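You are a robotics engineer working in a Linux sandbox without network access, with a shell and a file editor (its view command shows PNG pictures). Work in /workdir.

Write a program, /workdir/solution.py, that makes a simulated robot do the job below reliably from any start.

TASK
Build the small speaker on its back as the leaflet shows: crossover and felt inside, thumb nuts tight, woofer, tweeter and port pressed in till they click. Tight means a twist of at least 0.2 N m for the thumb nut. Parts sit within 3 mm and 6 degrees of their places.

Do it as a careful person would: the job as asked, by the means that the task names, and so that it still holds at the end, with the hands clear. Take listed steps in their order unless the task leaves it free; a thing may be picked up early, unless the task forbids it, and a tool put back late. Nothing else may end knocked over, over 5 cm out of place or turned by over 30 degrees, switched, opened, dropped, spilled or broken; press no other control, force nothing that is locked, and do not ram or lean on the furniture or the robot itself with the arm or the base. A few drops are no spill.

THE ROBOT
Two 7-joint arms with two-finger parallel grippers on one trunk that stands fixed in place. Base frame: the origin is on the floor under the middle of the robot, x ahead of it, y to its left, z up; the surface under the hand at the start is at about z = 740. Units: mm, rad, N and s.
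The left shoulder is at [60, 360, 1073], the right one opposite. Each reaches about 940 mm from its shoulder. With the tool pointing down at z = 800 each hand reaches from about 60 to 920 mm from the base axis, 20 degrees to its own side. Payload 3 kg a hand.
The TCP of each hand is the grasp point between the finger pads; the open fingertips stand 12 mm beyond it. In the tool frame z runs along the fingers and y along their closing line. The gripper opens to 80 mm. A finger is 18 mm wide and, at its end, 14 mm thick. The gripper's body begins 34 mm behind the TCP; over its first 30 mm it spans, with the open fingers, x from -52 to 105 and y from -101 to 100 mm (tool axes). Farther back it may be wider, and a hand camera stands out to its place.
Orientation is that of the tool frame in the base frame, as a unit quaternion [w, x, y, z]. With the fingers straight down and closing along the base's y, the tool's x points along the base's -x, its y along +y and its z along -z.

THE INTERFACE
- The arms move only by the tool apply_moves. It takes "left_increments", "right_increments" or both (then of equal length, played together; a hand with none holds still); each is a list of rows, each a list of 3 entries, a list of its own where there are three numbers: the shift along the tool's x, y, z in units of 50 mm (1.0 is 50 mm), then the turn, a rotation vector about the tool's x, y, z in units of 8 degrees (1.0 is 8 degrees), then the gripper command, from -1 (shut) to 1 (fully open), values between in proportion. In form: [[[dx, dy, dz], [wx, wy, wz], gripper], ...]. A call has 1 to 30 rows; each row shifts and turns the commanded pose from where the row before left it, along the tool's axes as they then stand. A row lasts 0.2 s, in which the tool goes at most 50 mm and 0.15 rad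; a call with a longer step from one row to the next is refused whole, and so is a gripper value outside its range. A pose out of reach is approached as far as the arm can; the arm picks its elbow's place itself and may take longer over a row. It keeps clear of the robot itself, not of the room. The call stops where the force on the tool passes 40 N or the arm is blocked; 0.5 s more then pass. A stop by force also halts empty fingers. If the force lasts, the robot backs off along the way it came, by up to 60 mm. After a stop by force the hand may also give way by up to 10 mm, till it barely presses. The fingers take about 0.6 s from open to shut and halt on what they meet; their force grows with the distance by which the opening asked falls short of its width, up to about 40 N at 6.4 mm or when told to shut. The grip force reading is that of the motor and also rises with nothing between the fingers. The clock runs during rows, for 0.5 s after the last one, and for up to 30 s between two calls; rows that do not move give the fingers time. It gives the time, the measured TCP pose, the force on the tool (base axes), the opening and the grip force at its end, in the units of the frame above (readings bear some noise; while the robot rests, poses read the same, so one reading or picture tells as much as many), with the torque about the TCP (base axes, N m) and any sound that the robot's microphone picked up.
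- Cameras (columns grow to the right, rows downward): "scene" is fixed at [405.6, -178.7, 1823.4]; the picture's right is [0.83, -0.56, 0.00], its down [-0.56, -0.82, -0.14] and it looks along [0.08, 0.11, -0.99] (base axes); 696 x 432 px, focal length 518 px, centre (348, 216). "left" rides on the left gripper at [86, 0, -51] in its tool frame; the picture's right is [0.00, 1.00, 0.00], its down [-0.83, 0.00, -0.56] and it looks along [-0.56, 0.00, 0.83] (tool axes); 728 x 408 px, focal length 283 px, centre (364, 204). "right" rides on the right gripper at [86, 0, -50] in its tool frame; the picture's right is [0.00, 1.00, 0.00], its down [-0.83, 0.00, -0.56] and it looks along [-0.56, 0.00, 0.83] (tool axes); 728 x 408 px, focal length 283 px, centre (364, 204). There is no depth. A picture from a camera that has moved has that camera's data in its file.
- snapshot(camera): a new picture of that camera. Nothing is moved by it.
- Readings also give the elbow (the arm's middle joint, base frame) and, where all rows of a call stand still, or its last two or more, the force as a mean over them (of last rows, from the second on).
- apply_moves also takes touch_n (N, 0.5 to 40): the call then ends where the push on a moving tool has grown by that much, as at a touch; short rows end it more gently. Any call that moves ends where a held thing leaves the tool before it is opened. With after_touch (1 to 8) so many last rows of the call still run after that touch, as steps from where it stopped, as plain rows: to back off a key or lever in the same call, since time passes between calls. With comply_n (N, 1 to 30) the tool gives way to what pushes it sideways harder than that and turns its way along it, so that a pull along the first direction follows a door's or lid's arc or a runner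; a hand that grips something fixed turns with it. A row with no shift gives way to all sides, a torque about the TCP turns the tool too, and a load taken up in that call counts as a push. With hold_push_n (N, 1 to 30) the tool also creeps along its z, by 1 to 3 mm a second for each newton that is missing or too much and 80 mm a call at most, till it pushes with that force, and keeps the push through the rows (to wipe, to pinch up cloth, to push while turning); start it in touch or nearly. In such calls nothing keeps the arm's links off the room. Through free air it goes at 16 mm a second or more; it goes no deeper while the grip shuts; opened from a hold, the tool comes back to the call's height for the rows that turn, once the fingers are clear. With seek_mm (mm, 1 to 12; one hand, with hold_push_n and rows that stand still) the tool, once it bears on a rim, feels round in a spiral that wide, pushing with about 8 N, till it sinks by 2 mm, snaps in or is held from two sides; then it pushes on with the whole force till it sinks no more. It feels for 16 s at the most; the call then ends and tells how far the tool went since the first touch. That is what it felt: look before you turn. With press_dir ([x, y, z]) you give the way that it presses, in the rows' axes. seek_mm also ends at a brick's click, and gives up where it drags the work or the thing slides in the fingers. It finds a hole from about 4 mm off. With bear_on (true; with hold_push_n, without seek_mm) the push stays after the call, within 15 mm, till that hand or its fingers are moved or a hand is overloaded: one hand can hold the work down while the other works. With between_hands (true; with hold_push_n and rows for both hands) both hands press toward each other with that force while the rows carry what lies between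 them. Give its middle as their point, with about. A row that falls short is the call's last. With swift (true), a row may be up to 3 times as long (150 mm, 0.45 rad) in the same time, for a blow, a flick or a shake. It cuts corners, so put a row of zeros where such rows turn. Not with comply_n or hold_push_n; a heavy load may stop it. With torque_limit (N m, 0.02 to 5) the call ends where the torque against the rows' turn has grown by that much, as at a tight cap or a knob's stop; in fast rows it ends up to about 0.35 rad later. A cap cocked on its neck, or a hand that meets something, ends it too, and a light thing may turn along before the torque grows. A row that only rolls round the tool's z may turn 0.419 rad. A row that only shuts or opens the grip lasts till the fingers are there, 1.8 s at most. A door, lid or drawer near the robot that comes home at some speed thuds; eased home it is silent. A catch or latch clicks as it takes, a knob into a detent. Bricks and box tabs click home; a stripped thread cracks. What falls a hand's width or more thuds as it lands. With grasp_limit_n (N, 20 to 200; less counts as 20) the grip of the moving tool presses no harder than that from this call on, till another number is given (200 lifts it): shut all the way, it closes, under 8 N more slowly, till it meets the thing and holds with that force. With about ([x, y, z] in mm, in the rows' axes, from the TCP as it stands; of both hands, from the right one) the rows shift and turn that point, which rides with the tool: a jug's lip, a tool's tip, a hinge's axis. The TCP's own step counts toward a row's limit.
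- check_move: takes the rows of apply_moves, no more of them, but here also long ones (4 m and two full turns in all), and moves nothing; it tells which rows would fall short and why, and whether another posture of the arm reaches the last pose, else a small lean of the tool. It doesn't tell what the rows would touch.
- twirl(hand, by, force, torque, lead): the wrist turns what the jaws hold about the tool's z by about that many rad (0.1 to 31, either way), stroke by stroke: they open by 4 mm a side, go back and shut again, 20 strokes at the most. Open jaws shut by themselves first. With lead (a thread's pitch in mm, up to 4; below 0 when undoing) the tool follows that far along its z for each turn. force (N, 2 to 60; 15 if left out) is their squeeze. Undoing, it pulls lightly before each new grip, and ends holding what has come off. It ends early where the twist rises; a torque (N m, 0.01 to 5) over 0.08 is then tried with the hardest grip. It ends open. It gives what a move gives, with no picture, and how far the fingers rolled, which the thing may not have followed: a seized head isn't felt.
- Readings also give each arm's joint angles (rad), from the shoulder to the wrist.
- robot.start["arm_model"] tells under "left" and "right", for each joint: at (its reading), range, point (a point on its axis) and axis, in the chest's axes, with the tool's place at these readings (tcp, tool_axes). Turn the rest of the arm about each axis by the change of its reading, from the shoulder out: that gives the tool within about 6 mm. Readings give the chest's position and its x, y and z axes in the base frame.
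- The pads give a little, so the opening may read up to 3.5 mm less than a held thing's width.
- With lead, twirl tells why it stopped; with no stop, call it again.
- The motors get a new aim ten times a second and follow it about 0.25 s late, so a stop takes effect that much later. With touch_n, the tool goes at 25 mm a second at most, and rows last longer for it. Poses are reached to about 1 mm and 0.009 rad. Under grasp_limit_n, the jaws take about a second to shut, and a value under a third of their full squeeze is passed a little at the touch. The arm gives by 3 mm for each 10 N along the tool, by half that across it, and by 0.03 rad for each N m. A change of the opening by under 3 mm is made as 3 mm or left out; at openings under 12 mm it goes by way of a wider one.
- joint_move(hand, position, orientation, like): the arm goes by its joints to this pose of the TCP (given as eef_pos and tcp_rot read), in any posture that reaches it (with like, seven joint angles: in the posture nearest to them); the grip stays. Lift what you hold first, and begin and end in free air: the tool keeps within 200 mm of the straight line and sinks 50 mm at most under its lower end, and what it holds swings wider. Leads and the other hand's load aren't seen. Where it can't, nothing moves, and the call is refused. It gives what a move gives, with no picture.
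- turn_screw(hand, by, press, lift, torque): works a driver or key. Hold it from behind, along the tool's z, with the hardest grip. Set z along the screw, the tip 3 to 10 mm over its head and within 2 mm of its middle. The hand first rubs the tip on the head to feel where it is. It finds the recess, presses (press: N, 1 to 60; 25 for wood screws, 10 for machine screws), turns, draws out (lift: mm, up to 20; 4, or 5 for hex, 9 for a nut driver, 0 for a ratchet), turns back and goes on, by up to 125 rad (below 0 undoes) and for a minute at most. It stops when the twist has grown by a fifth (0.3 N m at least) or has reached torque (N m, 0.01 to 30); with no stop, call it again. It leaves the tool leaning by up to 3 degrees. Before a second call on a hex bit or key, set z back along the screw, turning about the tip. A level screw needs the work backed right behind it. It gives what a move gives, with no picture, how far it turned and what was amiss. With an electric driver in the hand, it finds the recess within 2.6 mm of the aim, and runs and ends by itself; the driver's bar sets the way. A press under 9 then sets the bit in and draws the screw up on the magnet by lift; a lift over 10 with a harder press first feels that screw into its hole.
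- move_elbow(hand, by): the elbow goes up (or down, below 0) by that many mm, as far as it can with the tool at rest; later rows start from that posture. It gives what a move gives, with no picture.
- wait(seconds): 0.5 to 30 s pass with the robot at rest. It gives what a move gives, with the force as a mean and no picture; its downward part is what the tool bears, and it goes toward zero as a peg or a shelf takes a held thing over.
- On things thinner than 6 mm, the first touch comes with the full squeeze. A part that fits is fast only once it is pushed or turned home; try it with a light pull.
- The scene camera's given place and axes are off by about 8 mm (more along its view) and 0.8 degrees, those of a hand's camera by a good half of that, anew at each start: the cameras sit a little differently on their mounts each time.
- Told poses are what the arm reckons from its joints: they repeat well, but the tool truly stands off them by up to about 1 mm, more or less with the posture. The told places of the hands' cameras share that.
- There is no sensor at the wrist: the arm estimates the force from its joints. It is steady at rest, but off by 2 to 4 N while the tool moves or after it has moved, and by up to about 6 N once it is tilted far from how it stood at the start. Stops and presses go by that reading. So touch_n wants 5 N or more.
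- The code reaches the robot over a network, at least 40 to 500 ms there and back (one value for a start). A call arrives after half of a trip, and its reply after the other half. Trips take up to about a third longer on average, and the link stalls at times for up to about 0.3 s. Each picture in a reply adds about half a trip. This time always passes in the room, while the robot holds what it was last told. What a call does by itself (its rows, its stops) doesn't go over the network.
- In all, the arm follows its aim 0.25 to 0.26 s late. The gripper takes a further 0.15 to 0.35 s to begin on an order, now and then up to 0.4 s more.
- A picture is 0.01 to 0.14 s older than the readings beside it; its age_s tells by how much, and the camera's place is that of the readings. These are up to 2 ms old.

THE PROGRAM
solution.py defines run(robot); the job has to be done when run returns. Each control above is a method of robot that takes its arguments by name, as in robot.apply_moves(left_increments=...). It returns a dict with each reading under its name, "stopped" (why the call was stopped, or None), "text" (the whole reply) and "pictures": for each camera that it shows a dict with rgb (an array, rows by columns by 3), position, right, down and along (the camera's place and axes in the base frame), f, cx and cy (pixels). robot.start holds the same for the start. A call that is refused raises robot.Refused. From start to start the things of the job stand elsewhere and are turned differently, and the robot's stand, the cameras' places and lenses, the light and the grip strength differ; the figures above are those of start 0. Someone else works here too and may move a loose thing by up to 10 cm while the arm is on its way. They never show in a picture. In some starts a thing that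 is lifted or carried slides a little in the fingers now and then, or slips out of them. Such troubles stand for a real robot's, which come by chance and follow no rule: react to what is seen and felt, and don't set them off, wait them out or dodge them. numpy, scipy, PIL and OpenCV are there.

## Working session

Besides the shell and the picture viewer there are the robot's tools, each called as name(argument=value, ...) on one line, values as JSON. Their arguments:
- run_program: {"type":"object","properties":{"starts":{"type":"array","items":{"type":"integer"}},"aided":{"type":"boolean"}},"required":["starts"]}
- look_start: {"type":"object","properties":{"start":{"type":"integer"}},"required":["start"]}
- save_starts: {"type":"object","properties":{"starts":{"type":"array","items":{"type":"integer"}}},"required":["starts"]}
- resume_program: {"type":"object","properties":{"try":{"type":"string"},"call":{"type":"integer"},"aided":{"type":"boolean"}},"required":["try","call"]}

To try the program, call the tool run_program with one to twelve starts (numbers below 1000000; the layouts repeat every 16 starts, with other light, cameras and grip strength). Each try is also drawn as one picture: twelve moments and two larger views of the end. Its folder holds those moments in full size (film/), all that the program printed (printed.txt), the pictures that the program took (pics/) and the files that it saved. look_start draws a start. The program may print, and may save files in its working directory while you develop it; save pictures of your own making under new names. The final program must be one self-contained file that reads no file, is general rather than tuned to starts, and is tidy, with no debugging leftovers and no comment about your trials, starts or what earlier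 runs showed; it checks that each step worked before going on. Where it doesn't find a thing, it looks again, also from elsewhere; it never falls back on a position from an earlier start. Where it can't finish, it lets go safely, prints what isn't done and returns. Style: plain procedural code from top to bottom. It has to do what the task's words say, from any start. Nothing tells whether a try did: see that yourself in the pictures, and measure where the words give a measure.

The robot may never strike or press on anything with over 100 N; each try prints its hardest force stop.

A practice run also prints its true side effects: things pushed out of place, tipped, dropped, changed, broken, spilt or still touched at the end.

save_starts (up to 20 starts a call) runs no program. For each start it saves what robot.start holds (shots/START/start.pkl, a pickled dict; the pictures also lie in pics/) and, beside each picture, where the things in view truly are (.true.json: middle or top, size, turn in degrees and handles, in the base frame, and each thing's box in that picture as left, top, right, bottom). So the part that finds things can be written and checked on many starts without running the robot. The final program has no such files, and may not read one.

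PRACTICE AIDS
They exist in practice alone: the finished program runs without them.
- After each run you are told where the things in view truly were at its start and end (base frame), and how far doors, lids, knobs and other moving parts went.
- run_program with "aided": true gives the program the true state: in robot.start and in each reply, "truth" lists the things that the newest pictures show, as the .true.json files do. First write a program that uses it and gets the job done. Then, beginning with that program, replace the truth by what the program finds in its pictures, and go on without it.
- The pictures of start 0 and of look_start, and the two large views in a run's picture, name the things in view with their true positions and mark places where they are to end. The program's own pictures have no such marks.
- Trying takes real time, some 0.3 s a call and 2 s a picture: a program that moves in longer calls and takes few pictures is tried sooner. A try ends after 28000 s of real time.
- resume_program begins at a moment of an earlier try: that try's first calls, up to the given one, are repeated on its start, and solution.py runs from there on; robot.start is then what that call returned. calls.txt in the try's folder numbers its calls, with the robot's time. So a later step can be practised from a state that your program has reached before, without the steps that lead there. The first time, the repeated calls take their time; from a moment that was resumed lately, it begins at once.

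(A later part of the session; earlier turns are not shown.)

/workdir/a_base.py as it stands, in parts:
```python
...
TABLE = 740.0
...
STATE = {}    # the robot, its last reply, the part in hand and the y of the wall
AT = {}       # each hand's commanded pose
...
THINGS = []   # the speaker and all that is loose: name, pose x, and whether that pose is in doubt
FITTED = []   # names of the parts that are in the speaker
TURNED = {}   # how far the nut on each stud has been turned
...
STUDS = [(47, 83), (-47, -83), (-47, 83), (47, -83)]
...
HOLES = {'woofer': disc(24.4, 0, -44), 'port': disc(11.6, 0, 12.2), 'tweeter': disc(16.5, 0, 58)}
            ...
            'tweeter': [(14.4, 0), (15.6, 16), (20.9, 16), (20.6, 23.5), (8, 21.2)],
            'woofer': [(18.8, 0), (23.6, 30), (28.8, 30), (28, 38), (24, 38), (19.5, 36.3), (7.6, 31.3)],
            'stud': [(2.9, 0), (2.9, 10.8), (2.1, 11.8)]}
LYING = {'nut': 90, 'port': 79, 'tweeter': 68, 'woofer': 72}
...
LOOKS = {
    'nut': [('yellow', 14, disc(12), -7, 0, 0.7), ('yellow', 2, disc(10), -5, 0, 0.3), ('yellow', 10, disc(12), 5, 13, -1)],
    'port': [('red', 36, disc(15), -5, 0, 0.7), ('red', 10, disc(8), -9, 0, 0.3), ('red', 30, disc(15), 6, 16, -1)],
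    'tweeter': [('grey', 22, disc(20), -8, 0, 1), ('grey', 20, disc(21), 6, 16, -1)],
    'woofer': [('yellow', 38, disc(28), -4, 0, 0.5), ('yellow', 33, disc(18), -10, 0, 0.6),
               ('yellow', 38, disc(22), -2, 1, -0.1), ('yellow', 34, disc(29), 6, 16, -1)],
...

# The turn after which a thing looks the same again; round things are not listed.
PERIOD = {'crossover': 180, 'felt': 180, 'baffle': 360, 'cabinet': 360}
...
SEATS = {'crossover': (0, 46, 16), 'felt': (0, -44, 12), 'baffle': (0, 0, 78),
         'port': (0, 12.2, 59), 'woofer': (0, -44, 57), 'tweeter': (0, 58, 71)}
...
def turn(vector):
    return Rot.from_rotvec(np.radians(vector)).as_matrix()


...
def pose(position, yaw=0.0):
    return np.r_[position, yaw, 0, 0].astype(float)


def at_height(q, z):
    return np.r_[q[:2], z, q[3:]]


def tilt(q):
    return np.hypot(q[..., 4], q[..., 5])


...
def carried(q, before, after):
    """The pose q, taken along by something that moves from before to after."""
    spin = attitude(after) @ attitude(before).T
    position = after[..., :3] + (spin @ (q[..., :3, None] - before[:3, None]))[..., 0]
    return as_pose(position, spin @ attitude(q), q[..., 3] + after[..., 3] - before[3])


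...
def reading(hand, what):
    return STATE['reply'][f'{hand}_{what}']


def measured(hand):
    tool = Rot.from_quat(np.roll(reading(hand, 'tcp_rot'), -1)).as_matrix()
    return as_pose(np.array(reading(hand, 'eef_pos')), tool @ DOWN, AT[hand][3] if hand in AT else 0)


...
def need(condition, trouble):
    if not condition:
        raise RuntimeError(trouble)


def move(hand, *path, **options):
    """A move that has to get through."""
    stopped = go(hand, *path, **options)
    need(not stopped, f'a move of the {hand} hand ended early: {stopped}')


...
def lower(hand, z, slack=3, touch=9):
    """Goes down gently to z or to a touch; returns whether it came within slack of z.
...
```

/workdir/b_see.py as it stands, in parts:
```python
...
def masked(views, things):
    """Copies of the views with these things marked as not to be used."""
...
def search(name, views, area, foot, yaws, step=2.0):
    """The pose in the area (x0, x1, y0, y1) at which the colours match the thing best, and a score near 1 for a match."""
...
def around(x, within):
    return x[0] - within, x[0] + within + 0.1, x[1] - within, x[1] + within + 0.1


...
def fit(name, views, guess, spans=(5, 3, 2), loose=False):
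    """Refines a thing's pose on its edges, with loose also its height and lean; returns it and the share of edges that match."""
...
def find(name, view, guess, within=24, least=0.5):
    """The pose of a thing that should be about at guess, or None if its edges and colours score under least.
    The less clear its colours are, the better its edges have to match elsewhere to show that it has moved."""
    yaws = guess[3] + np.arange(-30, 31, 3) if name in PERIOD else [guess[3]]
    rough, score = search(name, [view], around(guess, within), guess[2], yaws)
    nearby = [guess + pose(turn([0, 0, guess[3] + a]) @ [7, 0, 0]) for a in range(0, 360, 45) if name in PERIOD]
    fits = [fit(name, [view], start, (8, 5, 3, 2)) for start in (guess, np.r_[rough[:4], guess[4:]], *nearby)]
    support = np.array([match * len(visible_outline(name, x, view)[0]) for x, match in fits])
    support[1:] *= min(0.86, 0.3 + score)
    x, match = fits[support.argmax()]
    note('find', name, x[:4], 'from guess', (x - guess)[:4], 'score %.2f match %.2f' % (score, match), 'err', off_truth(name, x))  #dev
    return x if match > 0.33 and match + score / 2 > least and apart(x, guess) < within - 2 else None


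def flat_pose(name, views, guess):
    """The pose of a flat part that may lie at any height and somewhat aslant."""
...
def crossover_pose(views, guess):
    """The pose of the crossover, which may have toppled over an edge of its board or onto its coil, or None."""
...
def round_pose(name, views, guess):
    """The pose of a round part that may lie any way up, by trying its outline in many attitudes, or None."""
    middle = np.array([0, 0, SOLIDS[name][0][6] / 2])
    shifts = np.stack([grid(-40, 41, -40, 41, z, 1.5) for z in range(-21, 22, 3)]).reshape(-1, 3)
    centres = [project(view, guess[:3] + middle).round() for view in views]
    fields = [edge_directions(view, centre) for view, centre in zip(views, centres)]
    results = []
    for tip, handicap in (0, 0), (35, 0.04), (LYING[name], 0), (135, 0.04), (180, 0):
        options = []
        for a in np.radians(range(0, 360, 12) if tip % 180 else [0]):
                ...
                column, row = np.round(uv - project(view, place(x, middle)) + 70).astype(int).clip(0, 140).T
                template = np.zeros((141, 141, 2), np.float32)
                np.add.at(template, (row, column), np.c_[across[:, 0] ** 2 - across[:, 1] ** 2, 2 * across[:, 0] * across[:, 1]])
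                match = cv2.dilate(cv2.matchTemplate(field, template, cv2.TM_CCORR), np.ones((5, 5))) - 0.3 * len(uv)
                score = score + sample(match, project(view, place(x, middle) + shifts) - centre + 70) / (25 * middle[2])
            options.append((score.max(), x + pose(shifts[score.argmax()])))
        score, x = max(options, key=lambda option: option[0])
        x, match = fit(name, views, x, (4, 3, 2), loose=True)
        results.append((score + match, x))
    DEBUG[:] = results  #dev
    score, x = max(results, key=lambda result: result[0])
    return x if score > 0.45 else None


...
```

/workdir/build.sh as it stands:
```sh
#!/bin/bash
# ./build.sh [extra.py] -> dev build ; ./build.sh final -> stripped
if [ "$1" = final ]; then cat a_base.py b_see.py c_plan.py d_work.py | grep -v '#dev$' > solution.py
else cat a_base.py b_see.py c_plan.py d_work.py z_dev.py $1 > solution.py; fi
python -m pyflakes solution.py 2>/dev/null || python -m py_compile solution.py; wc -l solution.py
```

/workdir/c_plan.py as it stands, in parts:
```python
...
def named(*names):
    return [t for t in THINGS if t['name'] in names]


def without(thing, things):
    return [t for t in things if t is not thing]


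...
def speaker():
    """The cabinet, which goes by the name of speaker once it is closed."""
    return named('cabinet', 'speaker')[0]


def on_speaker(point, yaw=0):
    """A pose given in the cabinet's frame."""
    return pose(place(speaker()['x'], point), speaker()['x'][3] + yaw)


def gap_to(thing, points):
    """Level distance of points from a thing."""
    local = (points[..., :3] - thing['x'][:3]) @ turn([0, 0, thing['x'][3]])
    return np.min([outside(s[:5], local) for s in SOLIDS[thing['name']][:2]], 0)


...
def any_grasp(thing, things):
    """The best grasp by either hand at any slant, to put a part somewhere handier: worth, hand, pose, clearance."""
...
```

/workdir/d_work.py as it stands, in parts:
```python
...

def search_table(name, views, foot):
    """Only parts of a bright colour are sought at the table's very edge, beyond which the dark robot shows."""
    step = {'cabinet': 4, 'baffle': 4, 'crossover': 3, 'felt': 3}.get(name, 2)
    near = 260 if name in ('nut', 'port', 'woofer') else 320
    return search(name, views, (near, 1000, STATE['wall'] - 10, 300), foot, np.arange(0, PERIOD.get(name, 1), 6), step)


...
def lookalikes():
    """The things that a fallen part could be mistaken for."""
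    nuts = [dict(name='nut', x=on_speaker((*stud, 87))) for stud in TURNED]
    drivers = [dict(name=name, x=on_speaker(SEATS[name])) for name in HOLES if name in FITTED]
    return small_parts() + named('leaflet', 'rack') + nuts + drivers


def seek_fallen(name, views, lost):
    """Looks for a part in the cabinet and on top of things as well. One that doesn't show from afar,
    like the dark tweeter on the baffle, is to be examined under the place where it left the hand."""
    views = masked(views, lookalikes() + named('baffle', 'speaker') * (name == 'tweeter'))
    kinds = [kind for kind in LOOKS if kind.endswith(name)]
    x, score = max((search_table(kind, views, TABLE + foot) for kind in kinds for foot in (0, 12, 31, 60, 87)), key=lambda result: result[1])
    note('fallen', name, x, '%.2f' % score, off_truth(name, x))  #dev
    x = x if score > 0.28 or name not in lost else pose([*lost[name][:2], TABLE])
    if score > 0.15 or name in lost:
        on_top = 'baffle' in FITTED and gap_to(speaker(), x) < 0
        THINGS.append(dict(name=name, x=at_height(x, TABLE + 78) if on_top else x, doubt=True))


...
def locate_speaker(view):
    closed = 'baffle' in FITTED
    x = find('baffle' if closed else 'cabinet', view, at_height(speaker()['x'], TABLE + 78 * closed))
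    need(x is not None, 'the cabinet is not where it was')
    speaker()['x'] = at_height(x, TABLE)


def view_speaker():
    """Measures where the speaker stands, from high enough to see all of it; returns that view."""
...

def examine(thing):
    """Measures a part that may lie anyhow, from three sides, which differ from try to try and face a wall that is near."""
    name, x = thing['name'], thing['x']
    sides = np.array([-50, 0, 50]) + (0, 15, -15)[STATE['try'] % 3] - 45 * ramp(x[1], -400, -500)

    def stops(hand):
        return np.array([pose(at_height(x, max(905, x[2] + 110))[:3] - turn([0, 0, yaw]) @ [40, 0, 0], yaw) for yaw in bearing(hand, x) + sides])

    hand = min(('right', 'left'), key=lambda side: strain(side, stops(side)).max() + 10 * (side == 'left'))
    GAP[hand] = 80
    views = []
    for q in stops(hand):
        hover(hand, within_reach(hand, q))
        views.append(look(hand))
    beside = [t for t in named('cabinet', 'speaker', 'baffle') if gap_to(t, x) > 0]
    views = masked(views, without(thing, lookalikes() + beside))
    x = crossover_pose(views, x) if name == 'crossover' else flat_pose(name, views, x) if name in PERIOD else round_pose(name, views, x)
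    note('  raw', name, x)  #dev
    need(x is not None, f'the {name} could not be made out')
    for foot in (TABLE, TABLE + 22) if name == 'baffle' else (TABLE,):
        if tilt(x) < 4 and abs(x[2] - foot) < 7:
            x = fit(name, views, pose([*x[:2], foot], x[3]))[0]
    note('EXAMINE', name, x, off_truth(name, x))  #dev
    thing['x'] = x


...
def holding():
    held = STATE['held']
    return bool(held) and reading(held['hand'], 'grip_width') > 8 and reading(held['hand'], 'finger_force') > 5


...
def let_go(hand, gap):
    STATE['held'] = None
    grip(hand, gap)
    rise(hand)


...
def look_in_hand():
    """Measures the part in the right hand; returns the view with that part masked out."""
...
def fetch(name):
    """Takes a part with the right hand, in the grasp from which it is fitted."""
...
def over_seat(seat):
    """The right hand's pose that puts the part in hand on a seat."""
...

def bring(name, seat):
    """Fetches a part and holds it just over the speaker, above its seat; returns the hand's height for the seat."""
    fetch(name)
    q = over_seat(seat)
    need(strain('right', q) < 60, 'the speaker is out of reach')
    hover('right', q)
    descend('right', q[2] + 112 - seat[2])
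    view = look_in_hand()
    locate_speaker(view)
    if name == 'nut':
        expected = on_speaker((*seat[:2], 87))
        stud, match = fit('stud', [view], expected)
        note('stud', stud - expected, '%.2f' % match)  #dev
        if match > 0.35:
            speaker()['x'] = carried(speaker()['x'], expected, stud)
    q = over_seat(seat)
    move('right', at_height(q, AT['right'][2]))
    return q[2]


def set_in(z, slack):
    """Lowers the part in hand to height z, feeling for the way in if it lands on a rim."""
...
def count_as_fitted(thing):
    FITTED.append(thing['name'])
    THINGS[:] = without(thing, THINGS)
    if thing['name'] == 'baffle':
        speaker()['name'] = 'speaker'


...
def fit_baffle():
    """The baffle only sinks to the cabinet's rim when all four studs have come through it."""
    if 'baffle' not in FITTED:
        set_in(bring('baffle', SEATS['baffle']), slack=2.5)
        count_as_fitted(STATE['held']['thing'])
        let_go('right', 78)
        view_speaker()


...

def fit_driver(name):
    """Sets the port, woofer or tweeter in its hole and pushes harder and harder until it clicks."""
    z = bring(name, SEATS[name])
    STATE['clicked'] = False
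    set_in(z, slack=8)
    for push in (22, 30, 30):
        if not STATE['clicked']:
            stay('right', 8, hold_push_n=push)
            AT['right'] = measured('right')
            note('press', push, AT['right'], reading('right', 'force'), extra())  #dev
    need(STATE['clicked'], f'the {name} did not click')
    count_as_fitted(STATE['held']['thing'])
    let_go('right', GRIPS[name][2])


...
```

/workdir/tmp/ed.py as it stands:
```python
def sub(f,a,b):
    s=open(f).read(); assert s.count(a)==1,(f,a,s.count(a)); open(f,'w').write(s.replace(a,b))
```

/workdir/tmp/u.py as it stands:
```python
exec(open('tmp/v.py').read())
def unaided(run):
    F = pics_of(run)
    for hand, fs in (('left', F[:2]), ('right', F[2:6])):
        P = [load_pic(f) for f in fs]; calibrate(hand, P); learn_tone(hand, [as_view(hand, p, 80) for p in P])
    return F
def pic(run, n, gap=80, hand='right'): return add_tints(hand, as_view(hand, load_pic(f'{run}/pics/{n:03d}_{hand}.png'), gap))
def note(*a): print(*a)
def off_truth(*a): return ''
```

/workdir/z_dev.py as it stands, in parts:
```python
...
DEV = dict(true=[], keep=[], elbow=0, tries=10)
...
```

```bash
cd /workdir && python - <<'EOF'
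exec(open('tmp/ed.py').read())
f = 'd_work.py'
sub(f, '''def search_table(name, views, foot):
    """Only parts of a bright colour are sought at the table's very edge, beyond which the dark robot shows."""
    step = {'cabinet': 4, 'baffle': 4, 'crossover': 3, 'felt': 3}.get(name, 2)
    near = 260 if name in ('nut', 'port', 'woofer') else 320
    return search(name, views, (near, 1000, STATE['wall'] - 10, 300), foot, np.arange(0, PERIOD.get(name, 1), 6), step)
''', '''def search_table(name, views, foot, area=None):
    """Only parts of a bright colour are sought at the table's very edge, beyond which the dark robot shows."""
    step = {'cabinet': 4, 'baffle': 4, 'crossover': 3, 'felt': 3}.get(name, 2)
    area = area or (260 if name in BRIGHT else 320, 1000, STATE['wall'] - 10, 300)
    return search(name, views, area, foot, np.arange(0, PERIOD.get(name, 1), 6), step)


def search_heights(name, views, area=None):
    """Seeks a part in the cabinet and on top of things as well."""
    kinds = [kind for kind in LOOKS if kind.endswith(name)]
    return max((search_table(kind, views, TABLE + foot, area) for kind in kinds for foot in (0, 12, 31, 60, 87)), key=lambda result: result[1])
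''')
sub(f, '''    """Looks for a part in the cabinet and on top of things as well. One that doesn't show from afar,
    like the dark tweeter on the baffle, is to be examined under the place where it left the hand."""
    views = masked(views, lookalikes() + named('baffle', 'speaker') * (name == 'tweeter'))
    kinds = [kind for kind in LOOKS if kind.endswith(name)]
    x, score = max((search_table(kind, views, TABLE + foot) for kind in kinds for foot in (0, 12, 31, 60, 87)), key=lambda result: result[1])
''', '''    """Notes where a missing part is to be examined. For one that doesn't show from afar,
    like the dark tweeter on the baffle, that is under the place where it left the hand."""
    x, score = search_heights(name, masked(views, lookalikes() + named('baffle', 'speaker') * (name == 'tweeter')))
''')
sub(f, '''def examine(thing):
    """Measures a part that may lie anyhow, from three sides, which differ from try to try and face a wall that is near."""
''', '''def make_out(name, views, guess):
    """The pose of a part that lies somewhere near a guess, or None."""
    views = masked(views, [t for t in named('cabinet', 'speaker', 'baffle') if gap_to(t, guess) > 0 and guess[2] < t['x'][2] + 70])
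    return crossover_pose(views, guess) if name == 'crossover' else flat_pose(name, views, guess) if name in PERIOD else round_pose(name, views, guess)


def examine(thing):
    """Measures a part that may lie anyhow, from three sides, which differ from try to try and face a wall that is near.
    From afar, a part on top of something can seem to lie on the table behind it, so its height is sought anew."""
''')
sub(f, '''    beside = [t for t in named('cabinet', 'speaker', 'baffle') if gap_to(t, x) > 0]
    views = masked(views, without(thing, lookalikes() + beside))
    x = crossover_pose(views, x) if name == 'crossover' else flat_pose(name, views, x) if name in PERIOD else round_pose(name, views, x)
''', '''    views = masked(views, without(thing, lookalikes()))
    seen, score = search_heights(name, views, around(x, 110))
    note('  heights', name, seen, '%.2f' % score, 'guess', x)  #dev
    for guess in (seen, x) if score > 0.6 and name in BRIGHT else (x, seen):
        x = make_out(name, views, guess)
        if x is not None:
            break
''')
sub(f, '''def bring(name, seat):
    """Fetches a part and holds it just over the speaker, above its seat; returns the hand's height for the seat."""
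    fetch(name)
''', '''def bring(name, seat):
    """Fetches a part and holds it just over the speaker, above its seat; returns the hand's height for the seat.
    The slanting view from there needs a good guess to start from, and puts the aim a little too far ahead."""
    if 'baffle' in FITTED:
        view_speaker()
    fetch(name)
''')
sub(f, '''    view = look_in_hand()
    locate_speaker(view)
    if name == 'nut':
        expected = on_speaker((*seat[:2], 87))
        stud, match = fit('stud', [view], expected)
        note('stud', stud - expected, '%.2f' % match)  #dev
        if match > 0.35:
            speaker()['x'] = carried(speaker()['x'], expected, stud)
    q = over_seat(seat)
    move('right', at_height(q, AT['right'][2]))
    return q[2]
''', '''    locate_speaker(look_in_hand())
    q = over_seat(seat)
    move('right', at_height(nudged(q, -0.6, 0), AT['right'][2]))
    return q[2]
''')
sub(f, '''        let_go('right', 78)
        view_speaker()
''', '''        let_go('right', 78)
''')
sub(f, '''def fit_driver(name):
    """Sets the port, woofer or tweeter in its hole and pushes harder and harder until it clicks."""
    z = bring(name, SEATS[name])
    STATE['clicked'] = False
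    set_in(z, slack=8)
''', '''def probe_hole(z):
    """Lowers the part in hand to height z. Where it lands on the rim of its hole, it is lifted and tried
    a little aside: rubbing round would tip so tall a part in the fingers."""
    aim = AT['right']
    for offset in (-1.8, 0), (1.8, 0), (0, 1.8), (0, -1.8), (-3.6, 0), (0, 0):
        if lower('right', z - 4, slack=12, touch=6) or not holding():
            break
        note('  rim', measured('right')[2] - z, 'next', offset)  #dev
        move('right', AT['right'] + pose([0, 0, 4]), at_height(nudged(aim, *offset), AT['right'][2] + 4))
    note('set in', z, measured('right')[2] - z, reading('right', 'force'))  #dev
    need(holding() and measured('right')[2] < z + 8, 'the part did not go into its hole')


def fit_driver(name):
    """Sets the port, woofer or tweeter in its hole and pushes harder and harder until it clicks."""
    z = bring(name, SEATS[name])
    STATE['clicked'] = False
    probe_hole(z)
''')
f = 'a_base.py'
sub(f, '''(7.6, 31.3)],
            'stud': [(2.9, 0), (2.9, 10.8), (2.1, 11.8)]}''', '''(7.6, 31.3)]}''')
sub(f, '''# The turn after which a thing''', '''BRIGHT = ('nut', 'port', 'woofer')

# The turn after which a thing''')
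sub(f, '''}

BRIGHT''', '''}
BRIGHT''')
sub(f, '''def tilt(q):''', '''def nudged(q, ahead, aside):
    return q + pose(turn([0, 0, q[3]]) @ [ahead, aside, 0])


def tilt(q):''')
sub('b_see.py', '''guess + pose(turn([0, 0, guess[3] + a]) @ [7, 0, 0]) for a in range(0, 360, 45) if name in PERIOD]''', '''nudged(guess, 7 * np.cos(a), 7 * np.sin(a)) for a in np.radians(range(0, 360, 45)) if name in PERIOD]''')
EOF
grep -n "stud'" *.py | grep -v "^solution\|^e[0-9]\|^det\|^per\|^plan\|^vis\|^head"
cat > tmp/g10.py <<'EOF'
exec(open('tmp/u.py').read())
import time
R = 'runs/054_start339'; unaided(R)
FITTED[:] = ['crossover', 'felt', 'baffle', 'nut']; TURNED[(47, 83)] = 2200
THINGS[:] = [dict(name='speaker', x=pose([687.1, -142.9, 740], 74.6))]
for ns in (373, 375, 378), (401, 403, 406), (430, 432, 436):
    vs = [pic(R, n, 80) for n in ns]; t = time.time()
    x = pose([809, -191, 740]); seen, score = search_heights('nut', masked(vs, lookalikes()), around(x, 110)); print(seen, score, time.time() - t)
    print(make_out('nut', vs, seen), [(round(float(s), 2), p) for s, p in DEBUG])
nut = dict(name='nut', x=make_out('nut', vs, seen), doubt=True); THINGS.append(nut)
print(any_grasp(nut, THINGS))
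def note(*a): pass
v = pic(R, 337, 23); v = masked([v], [dict(name='nut', x=fit('nut', [v], pose(v['tcp'] - [0, 0, 14.5]))[0])])[0]
rng = np.random.default_rng(0)
for i in range(8):
    g = pose([691.8, -151.5, 818], 72.6) + np.r_[rng.normal(0, 1.5, 2), 0, rng.normal(0, .5), 0, 0]; print(g[:4], find('baffle', v, g))
EOF
python tmp/g10.py
```

```text
d_work.py:454:    need(nut is not None, 'the nut is not on its stud')
[ 763. -221.  827.    0.    0.    0.] 0.8520814 0.10835552215576172
[ 763.33 -222.35  824.75    0.      1.33   -0.37] [(1.32, array([ 763.33, -222.35,  824.75,    0.  ,    1.33,   -0.37])), (0.43, array([ 768.36, -223.32,  827.71,    0.  ,   36.16,  -11.29])), (0.23, array([ 773.13, -228.97,  833.13,    0.  ,   75.84,  -52.22])), (0.24, array([ 756.17, -221.02,  840.43,    0.  , -129.6 ,   24.69])), (0.64, array([ 762.92, -222.29,  842.75,    0.  ,  181.07,    2.2 ]))]
[ 763. -223.  827.    0.    0.    0.] 0.8738208 0.09197068214416504
[ 763.32 -222.62  824.73    0.      1.59   -0.05] [(1.35, array([ 763.32, -222.62,  824.73,    0.  ,    1.59,   -0.05])), (0.88, array([ 763.35, -222.63,  824.73,    0.  ,    1.68,   -0.09])), (0.19, array([ 782.39, -227.64,  820.59,    0.  ,   85.12,  -23.79])), (0.15, array([ 756.38, -224.54,  840.33,    0.  , -128.68,  -32.23])), (0.53, array([ 762.83, -222.62,  842.73,    0.  ,  181.44,   -0.61]))]
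[ 763. -223.  827.    0.    0.    0.] 0.88101476 0.09029793739318848
[ 763.31 -222.38  824.59    0.      1.21    0.68] [(1.32, array([ 763.31, -222.38,  824.59,    0.  ,    1.21,    0.68])), (0.41, array([ 768.32, -222.09,  825.91,    0.  ,   27.21,    3.51])), (0.18, array([ 769.31, -232.08,  833.72,    0.  ,   44.68,  -80.67])), (0.2, array([ 758.9 , -228.49,  841.49,    0.  ,  -89.77, -100.41])), (0.55, array([ 762.94, -222.53,  842.58,    0.  ,  181.27,    3.35]))]
(np.float64(9.146743639972442), 'right', array([ 763.09, -222.52,  839.17,  -54.06,    0.22,    0.29]), np.float64(10.460000038146973))
[ 691.99 -151.7   818.     72.92] [ 691.76 -151.51  818.     72.62    0.      0.  ]
[ 691.96 -152.3   818.     72.78] [ 691.76 -151.51  818.     72.62    0.      0.  ]
[ 693.76 -150.08  818.     72.25] [ 691.75 -151.51  818.     72.63    0.      0.  ]
[ 689.9  -152.43  818.     72.62] [ 691.77 -151.51  818.     72.62    0.      0.  ]
[ 688.31 -151.83  818.     71.98] [ 691.77 -151.51  818.     72.62    0.      0.  ]
[ 690.7  -152.32  818.     72.44] [ 691.77 -151.51  818.     72.62    0.      0.  ]
[ 692.42 -149.94  818.     72.54] [ 691.78 -151.51  818.     72.62    0.      0.  ]
[ 693.85 -152.5   818.     72.78] [ 691.77 -151.51  818.     72.62    0.      0.  ]
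```

```bash
cd /workdir && python - <<'EOF'
exec(open('tmp/ed.py').read())
f = 'd_work.py'
s = open(f).read()
a = s.index('def make_out('); b = s.index('def examine(')
s = s[:a] + '''def beside(x):
    """The cabinet and the baffle, unless a part at x lies in or on them."""
    return [t for t in named('cabinet', 'speaker', 'baffle') if gap_to(t, x) > 0 and x[2] < TABLE + 70]


def make_out(name, views, guess):
    """The pose of a part that lies near a guess, or None. From afar, a part on top of something
    can seem to lie on the table behind it, so a bright one is also sought by its colour at all heights."""
    if name in PERIOD:
        views = masked(views, beside(guess))
        return crossover_pose(views, guess) if name == 'crossover' else flat_pose(name, views, guess)
    seen, score = search_heights(name, views, around(guess, 110))
    note('  heights', name, seen, '%.2f' % score, 'guess', guess)  #dev
    elsewhere = name in BRIGHT and score > 0.3 and np.linalg.norm((seen - guess)[:3]) > 20
    starts = [guess, seen] if elsewhere else [guess]
    x, score = max((round_pose(name, masked(views, beside(start)), start) for start in starts), key=lambda result: result[1])
    return x if score > 0.45 else None


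''' + s[b:]
open(f, 'w').write(s)
sub(f, '''face a wall that is near.
    From afar, a part on top of something can seem to lie on the table behind it, so its height is sought anew."""''', '''face a wall that is near."""''')
sub(f, '''    seen, score = search_heights(name, views, around(x, 110))
    note('  heights', name, seen, '%.2f' % score, 'guess', x)  #dev
    for guess in (seen, x) if score > 0.6 and name in BRIGHT else (x, seen):
        x = make_out(name, views, guess)
        if x is not None:
            break
''', '''    x = make_out(name, views, x)
''')
sub(f, '''x = fit(name, views, pose([*x[:2], foot], x[3]))[0]''', '''x = fit(name, masked(views, beside(x)), pose([*x[:2], foot], x[3]))[0]''')
f = 'b_see.py'
sub(f, '''by trying its outline in many attitudes, or None."""''', '''by trying its outline in many attitudes, and a score near 1 for a match."""''')
sub(f, '''        results.append((score + match, x))
    DEBUG[:] = results  #dev
    score, x = max(results, key=lambda result: result[0])
    return x if score > 0.45 else None
''', '''        results.append((x, score + match))
    DEBUG[:] = results  #dev
    return max(results, key=lambda result: result[1])
''')
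EOF
sed -n '/^def examine/,/^# ---/p' d_work.py; cat e5.py | head -60; cat e10.py | head -50
```

```text
def examine(thing):
    """Measures a part that may lie anyhow, from three sides, which differ from try to try and face a wall that is near."""
    name, x = thing['name'], thing['x']
    sides = np.array([-50, 0, 50]) + (0, 15, -15)[STATE['try'] % 3] - 45 * ramp(x[1], -400, -500)

    def stops(hand):
        return np.array([pose(at_height(x, max(905, x[2] + 110))[:3] - turn([0, 0, yaw]) @ [40, 0, 0], yaw) for yaw in bearing(hand, x) + sides])

    hand = min(('right', 'left'), key=lambda side: strain(side, stops(side)).max() + 10 * (side == 'left'))
    GAP[hand] = 80
    views = []
    for q in stops(hand):
        hover(hand, within_reach(hand, q))
        views.append(look(hand))
    views = masked(views, without(thing, lookalikes()))
    x = make_out(name, views, x)
    note('  raw', name, x)  #dev
    need(x is not None, f'the {name} could not be made out')
    for foot in (TABLE, TABLE + 22) if name == 'baffle' else (TABLE,):
        if tilt(x) < 4 and abs(x[2] - foot) < 7:
            x = fit(name, masked(views, beside(x)), pose([*x[:2], foot], x[3]))[0]
    note('EXAMINE', name, x, off_truth(name, x))  #dev
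    thing['x'] = x


# ---------------------------------------------------------------- picking up and putting down

def true_things(name):
    return [o for o in DEV['true'] if o[0] == name]

def topple():
    dice = np.random.default_rng(int(abs(AT['left'][0] * 10 + THINGS[4]['x'][0])))
    todo = named('port', 'woofer', 'tweeter') + named('nut')[:2]
    for thing in todo:
        try:
            g = fitting_grasp(thing, THINGS)
            if g[0] < 4:
                g = any_grasp(thing, THINGS)
                if g[3] < 6: continue
            hand = g[1]
            pick(thing, hand, g[2])
            q = free_spot(thing, hand, STATE['held']['grasp'], without(thing, THINGS))
            hover(hand, q)
            b = np.radians(bearing(hand, q) + dice.uniform(-25, 25)); lean = dice.uniform(45, 62)
            q = np.r_[q[:2], 850, np.degrees(b), lean * np.cos(b), lean * np.sin(b)]
            move(hand, at_height(q, 930)); move(hand, at_height(q, 870))
            thing['x'] = pose([*q[:2], TABLE])
            let_go(hand, 80)
            move(hand, pose([*q[:2], 950], q[3]))
        except RuntimeError as e:
            note('TROUBLE sabotage', e); free_hands()
    free_hands()
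    survey()
    for thing in small_parts():
        if thing['doubt']:
            examine(dict(thing) if 0 else thing)

def dev_steps(steps): return [('topple', topple), ('right', take_bearings)]

def to_wall():
    dice = np.random.default_rng(int(abs(AT['left'][0] * 10 + THINGS[4]['x'][0])))
    todo = sorted(named('nut'), key=lambda t: -fitting_grasp(t, THINGS)[0])[:2] + named('port', 'tweeter')
    spots = dice.permutation([430, 540, 650, 750])
    for thing, X in zip(todo, spots):
        try:
            g = fitting_grasp(thing, THINGS)
            if g[0] < 4: continue
            pick(thing, 'right', g[2])
            d = dice.uniform(45, 90)
            q = np.r_[X, STATE['wall'] + d, 800, -90, 0, -26]
            if strain('right', q) > 50: q = within_reach('right', q)
            note('DROP', thing['name'], q, strain('right', q))
            hover('right', q)
            move('right', q, step=10)
            thing['x'] = pose([*q[:2], TABLE])
            let_go('right', 70)
        except RuntimeError as e:
            note('TROUBLE sabotage', e); free_hands()
    DEV['todo'] = True

def refetch():
    for thing in small_parts():
        if thing['x'][1] < -420 and fitting_grasp(thing, THINGS)[0] < 4:
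            relocate(thing)

def dev_steps(steps): return [('drop', to_wall), ('right', take_bearings), ('refetch', refetch)]
DEV['tries'] = 2
```

```bash
cd /workdir && cat > e12.py <<'EOF'

plain_bring = bring
THREAD = 45
def tighten(stud, low): return True
def dice(): return DEV.setdefault('dice', np.random.default_rng(int(abs(THINGS[4]['x'][0] * 10))))

def bring(name, seat):
    z = plain_bring(name, seat)
    if name in HOLES:
        a, r = dice().uniform(0, 6.28), dice().uniform(2.3, 3.3)
        note('SABOTAGE', name, r * np.cos(a), r * np.sin(a))
        move('right', nudged(AT['right'], r * np.cos(a), r * np.sin(a)))
    return z

def misplace(stud):
    if stud in DEV.setdefault('done', []): return
    off = [np.sign(stud) * 10.8, np.sign(stud) * [-16, 3], np.sign(stud) * [7, -14]][dice().integers(3) if DEV['done'] else 0]
    z = bring('nut', (*(stud + off), 87))
    lower('right', z - 2, 6, touch=6)
    DEV['done'].append(stud)
    count_as_fitted(STATE['held']['thing']); TURNED[stud] = 0
    let_go('right', 36)

def dev_steps(steps):
    return [steps[2], ('mis1', misplace, STUDS[1]), steps[4], ('mis2', misplace, STUDS[2]), steps[5]] + steps[7:]
DEV['tries'] = 3
EOF
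./build.sh e12.py
```

```text
1731 solution.py
```

run_program(starts=[354,355,356,357], aided=true)

```text
start 354: the program ran to its end; ended at 382 s after 182 calls; force stops 0; side effects: none; picture: runs/055_start354/film.png
truly, at the start (base frame, mm): speaker cabinet middle [648.0, -95.0, 789.0], turned -93.0 degrees; crossover board middle [455.0, -1.0, 754.0], turned -101.0 degrees; felt block middle [764.0, 29.0, 753.0], turned -78.0 degrees; baffle board middle [633.0, -277.0, 766.0], turned -89.0 degrees; woofer middle [524.0, 130.0, 759.0], turned 177.0 degrees; tweeter middle [725.0, 123.0, 752.0], turned -107.0 degrees; port tube middle [602.0, 100.0, 758.0], turned 158.0 degrees; thumb nut middle [663.0, 8.0, 747.0], turned -78.0 degrees; thumb nut middle [668.0, 89.0, 747.0], turned -166.0 degrees; thumb nut middle [786.0, -200.0, 747.0], turned -159.0 degrees; thumb nut middle [459.0, -103.0, 747.0], turned -42.0 degrees; short glass valve middle [641.0, 305.0, 788.0], turned -90.0 degrees; control knob middle [572.0, 281.0, 754.0], turned -90.0 degrees; lamp lens middle [572.0, 234.0, 754.0], turned -90.0 degrees; metal valve middle [703.0, 245.0, 779.0], turned -90.0 degrees; transformer module middle [703.0, 305.0, 775.0], turned -90.0 degrees
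truly, at the end (base frame, mm): speaker cabinet middle [648.0, -95.0, 789.0], turned -93.0 degrees; crossover board middle [455.0, -1.0, 754.0], turned -101.0 degrees; felt block middle [764.0, 29.0, 753.0], turned -78.0 degrees; baffle board middle [643.0, -96.0, 822.0], turned -93.0 degrees; woofer middle [524.0, 130.0, 759.0], turned 177.0 degrees; tweeter middle [725.0, 123.0, 752.0], turned -107.0 degrees; port tube middle [602.0, 100.0, 758.0], turned 158.0 degrees; thumb nut middle [663.0, 8.0, 747.0], turned -78.0 degrees; thumb nut middle [431.0, 153.0, 747.0], turned -88.0 degrees; thumb nut middle [786.0, -200.0, 747.0], turned -159.0 degrees; thumb nut middle [520.0, -90.0, 752.0], turned -176.0 degrees; baffle rest middle [611.0, -277.0, 751.0], turned -89.0 degrees; control knob middle [572.0, 375.0, 754.0], turned -90.0 degrees; control knob middle [572.0, 328.0, 754.0], turned -90.0 degrees; short glass valve middle [641.0, 305.0, 788.0], turned -90.0 degrees; control knob middle [572.0, 281.0, 754.0], turned -90.0 degrees
thumb nut 2: the nut is not on its stud
thumb nut 2: a move of the right hand ended early: stopped in row 8 (right hand): the held thing left the tool; the commanded pose is now the measured one
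thumb nut 2: a move of the right hand ended early: stopped in row 6 (right hand): the held thing left the tool; the commanded pose is now the measured one
Not done: thumb nut 2, mis2, thumb nut 3, port, woofer, tweeter

start 355: the program ran to its end; ended at 1075 s after 454 calls; force stops 0; side effects: none; picture: runs/055_start355/film.png
truly, at the start (base frame, mm): speaker cabinet middle [782.0, -142.0, 789.0], turned 74.0 degrees; crossover board middle [867.0, 5.0, 754.0], turned -108.0 degrees; felt block middle [568.0, -18.0, 753.0], turned -88.0 degrees; baffle board middle [782.0, -316.0, 766.0], turned -91.0 degrees; woofer middle [680.0, 96.0, 759.0], turned 10.0 degrees; tweeter middle [773.0, 104.0, 752.0], turned -50.0 degrees; port tube middle [556.0, -121.0, 758.0], turned 68.0 degrees; thumb nut middle [519.0, 72.0, 747.0], turned 9.0 degrees; thumb nut middle [736.0, 8.0, 747.0], turned -153.0 degrees; thumb nut middle [643.0, -315.0, 747.0], turned 44.0 degrees; thumb nut middle [578.0, -378.0, 747.0], turned -93.0 degrees; short glass valve middle [741.0, 255.0, 788.0], turned -90.0 degrees; lamp lens middle [672.0, 184.0, 754.0], turned -90.0 degrees; control knob middle [672.0, 231.0, 754.0], turned -90.0 degrees; metal valve middle [803.0, 195.0, 779.0], turned -90.0 degrees; control knob middle [672.0, 278.0, 754.0], turned -90.0 degrees
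truly, at the end (base frame, mm): speaker cabinet middle [680.0, -143.0, 789.0], turned 73.0 degrees; crossover board middle [867.0, 5.0, 754.0], turned -108.0 degrees; felt block middle [493.0, -22.0, 753.0], turned -58.0 degrees; baffle board middle [685.0, -144.0, 822.0], turned 73.0 degrees; woofer middle [727.0, -157.0, 816.0], turned -42.0 degrees; tweeter middle [629.0, -127.0, 823.0], turned 176.0 degrees; port tube middle [673.0, -141.0, 817.0], turned 20.0 degrees; thumb nut middle [592.0, -165.0, 840.0], turned 167.0 degrees; thumb nut middle [736.0, 8.0, 747.0], turned -153.0 degrees; thumb nut middle [751.0, -213.0, 840.0], turned 94.0 degrees; thumb nut middle [551.0, -295.0, 747.0], turned 76.0 degrees; baffle rest middle [761.0, -316.0, 751.0], turned -91.0 degrees; control knob middle [672.0, 325.0, 754.0], turned -90.0 degrees; control knob middle [672.0, 278.0, 754.0], turned -90.0 degrees; control knob middle [672.0, 231.0, 754.0], turned -90.0 degrees; short glass valve middle [741.0, 255.0, 788.0], turned -90.0 degrees
thumb nut 2: the nut is not on its stud
thumb nut 3: the nut is not on its stud
tweeter: the part did not go into its hole
The speaker is built.

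start 356: the program ran to its end; ended at 1088 s after 482 calls; force stops 0; side effects: none; picture: runs/055_start356/film.png
truly, at the start (base frame, mm): speaker cabinet middle [643.0, -86.0, 789.0], turned -85.0 degrees; crossover board middle [795.0, -139.0, 754.0], turned -100.0 degrees; felt block middle [718.0, 126.0, 753.0], turned -162.0 degrees; baffle board middle [591.0, -308.0, 766.0], turned -85.0 degrees; woofer middle [435.0, 44.0, 759.0], turned -49.0 degrees; tweeter middle [625.0, 104.0, 752.0], turned -32.0 degrees; port tube middle [698.0, 49.0, 758.0], turned 72.0 degrees; thumb nut middle [542.0, -202.0, 747.0], turned -136.0 degrees; thumb nut middle [787.0, 12.0, 747.0], turned 137.0 degrees; thumb nut middle [409.0, -174.0, 747.0], turned -169.0 degrees; thumb nut middle [459.0, -37.0, 747.0], turned 14.0 degrees; baffle rest middle [570.0, -310.0, 751.0], turned -85.0 degrees; short glass valve middle [641.0, 305.0, 788.0], turned -90.0 degrees; lamp lens middle [572.0, 234.0, 754.0], turned -90.0 degrees; control knob middle [572.0, 281.0, 754.0], turned -90.0 degrees; control knob middle [572.0, 328.0, 754.0], turned -90.0 degrees
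truly, at the end (base frame, mm): speaker cabinet middle [645.0, -84.0, 789.0], turned -85.0 degrees; crossover board middle [795.0, -139.0, 754.0], turned -100.0 degrees; felt block middle [718.0, 126.0, 753.0], turned -162.0 degrees; baffle board middle [640.0, -85.0, 822.0], turned -85.0 degrees; woofer middle [596.0, -88.0, 816.0], turned -89.0 degrees; tweeter middle [698.0, -79.0, 823.0], turned -66.0 degrees; port tube middle [652.0, -83.0, 817.0], turned 142.0 degrees; thumb nut middle [542.0, -202.0, 747.0], turned -136.0 degrees; thumb nut middle [787.0, 12.0, 747.0], turned 137.0 degrees; thumb nut middle [552.0, -46.0, 840.0], turned -95.0 degrees; thumb nut middle [718.0, -31.0, 840.0], turned 167.0 degrees; baffle rest middle [570.0, -310.0, 751.0], turned -85.0 degrees; control knob middle [572.0, 375.0, 754.0], turned -90.0 degrees; control knob middle [572.0, 328.0, 754.0], turned -90.0 degrees; short glass valve middle [641.0, 305.0, 788.0], turned -90.0 degrees; control knob middle [572.0, 281.0, 754.0], turned -90.0 degrees
mis1: the right hand did not get through: stopped in row 5 (right hand): the held thing left the tool; the commanded pose is now the measured one
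thumb nut 2: the nut is not on its stud
thumb nut 3: the nut is not on its stud
tweeter: the part did not go into its hole
The speaker is built.

start 357: the program ran to its end; ended at 592 s after 276 calls; force stops 0; side effects: none; picture: runs/055_start357/film.png
truly, at the start (base frame, mm): speaker cabinet middle [679.0, -117.0, 789.0], turned -96.0 degrees; crossover board middle [488.0, 18.0, 754.0], turned -119.0 degrees; felt block middle [710.0, 99.0, 753.0], turned 174.0 degrees; baffle board middle [642.0, -293.0, 766.0], turned -91.0 degrees; woofer middle [597.0, 120.0, 759.0], turned -95.0 degrees; tweeter middle [810.0, 97.0, 752.0], turned 166.0 degrees; port tube middle [449.0, -155.0, 758.0], turned -29.0 degrees; thumb nut middle [562.0, -1.0, 747.0], turned 31.0 degrees; thumb nut middle [780.0, -2.0, 747.0], turned 85.0 degrees; thumb nut middle [378.0, -235.0, 747.0], turned 170.0 degrees; thumb nut middle [509.0, -177.0, 747.0], turned 131.0 degrees; metal valve middle [703.0, 245.0, 779.0], turned -90.0 degrees; short glass valve middle [641.0, 305.0, 788.0], turned -90.0 degrees; transformer module middle [765.0, 245.0, 780.0], turned -90.0 degrees; tall glass valve middle [765.0, 305.0, 802.0], turned -90.0 degrees; transformer module middle [703.0, 305.0, 775.0], turned -90.0 degrees
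truly, at the end (base frame, mm): speaker cabinet middle [679.0, -117.0, 789.0], turned -96.0 degrees; crossover board middle [488.0, 18.0, 754.0], turned -119.0 degrees; felt block middle [710.0, 99.0, 753.0], turned 174.0 degrees; baffle board middle [673.0, -116.0, 822.0], turned -96.0 degrees; woofer middle [597.0, 120.0, 759.0], turned -95.0 degrees; tweeter middle [810.0, 97.0, 752.0], turned 166.0 degrees; port tube middle [449.0, -155.0, 758.0], turned -29.0 degrees; thumb nut middle [774.0, -69.0, 834.0], turned 51.0 degrees; thumb nut middle [780.0, -2.0, 747.0], turned 85.0 degrees; thumb nut middle [378.0, -235.0, 747.0], turned 170.0 degrees; thumb nut middle [596.0, -61.0, 840.0], turned -147.0 degrees; baffle rest middle [621.0, -293.0, 751.0], turned -91.0 degrees; control knob middle [572.0, 375.0, 754.0], turned -90.0 degrees; control knob middle [572.0, 328.0, 754.0], turned -90.0 degrees; short glass valve middle [641.0, 305.0, 788.0], turned -90.0 degrees; control knob middle [572.0, 281.0, 754.0], turned -90.0 degrees
thumb nut 2: the nut is not on its stud
thumb nut 3: the nut is not on its stud
thumb nut 3: the nut could not be made out
thumb nut 3: the nut could not be made out
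Not done: thumb nut 3, port, woofer, tweeter
```

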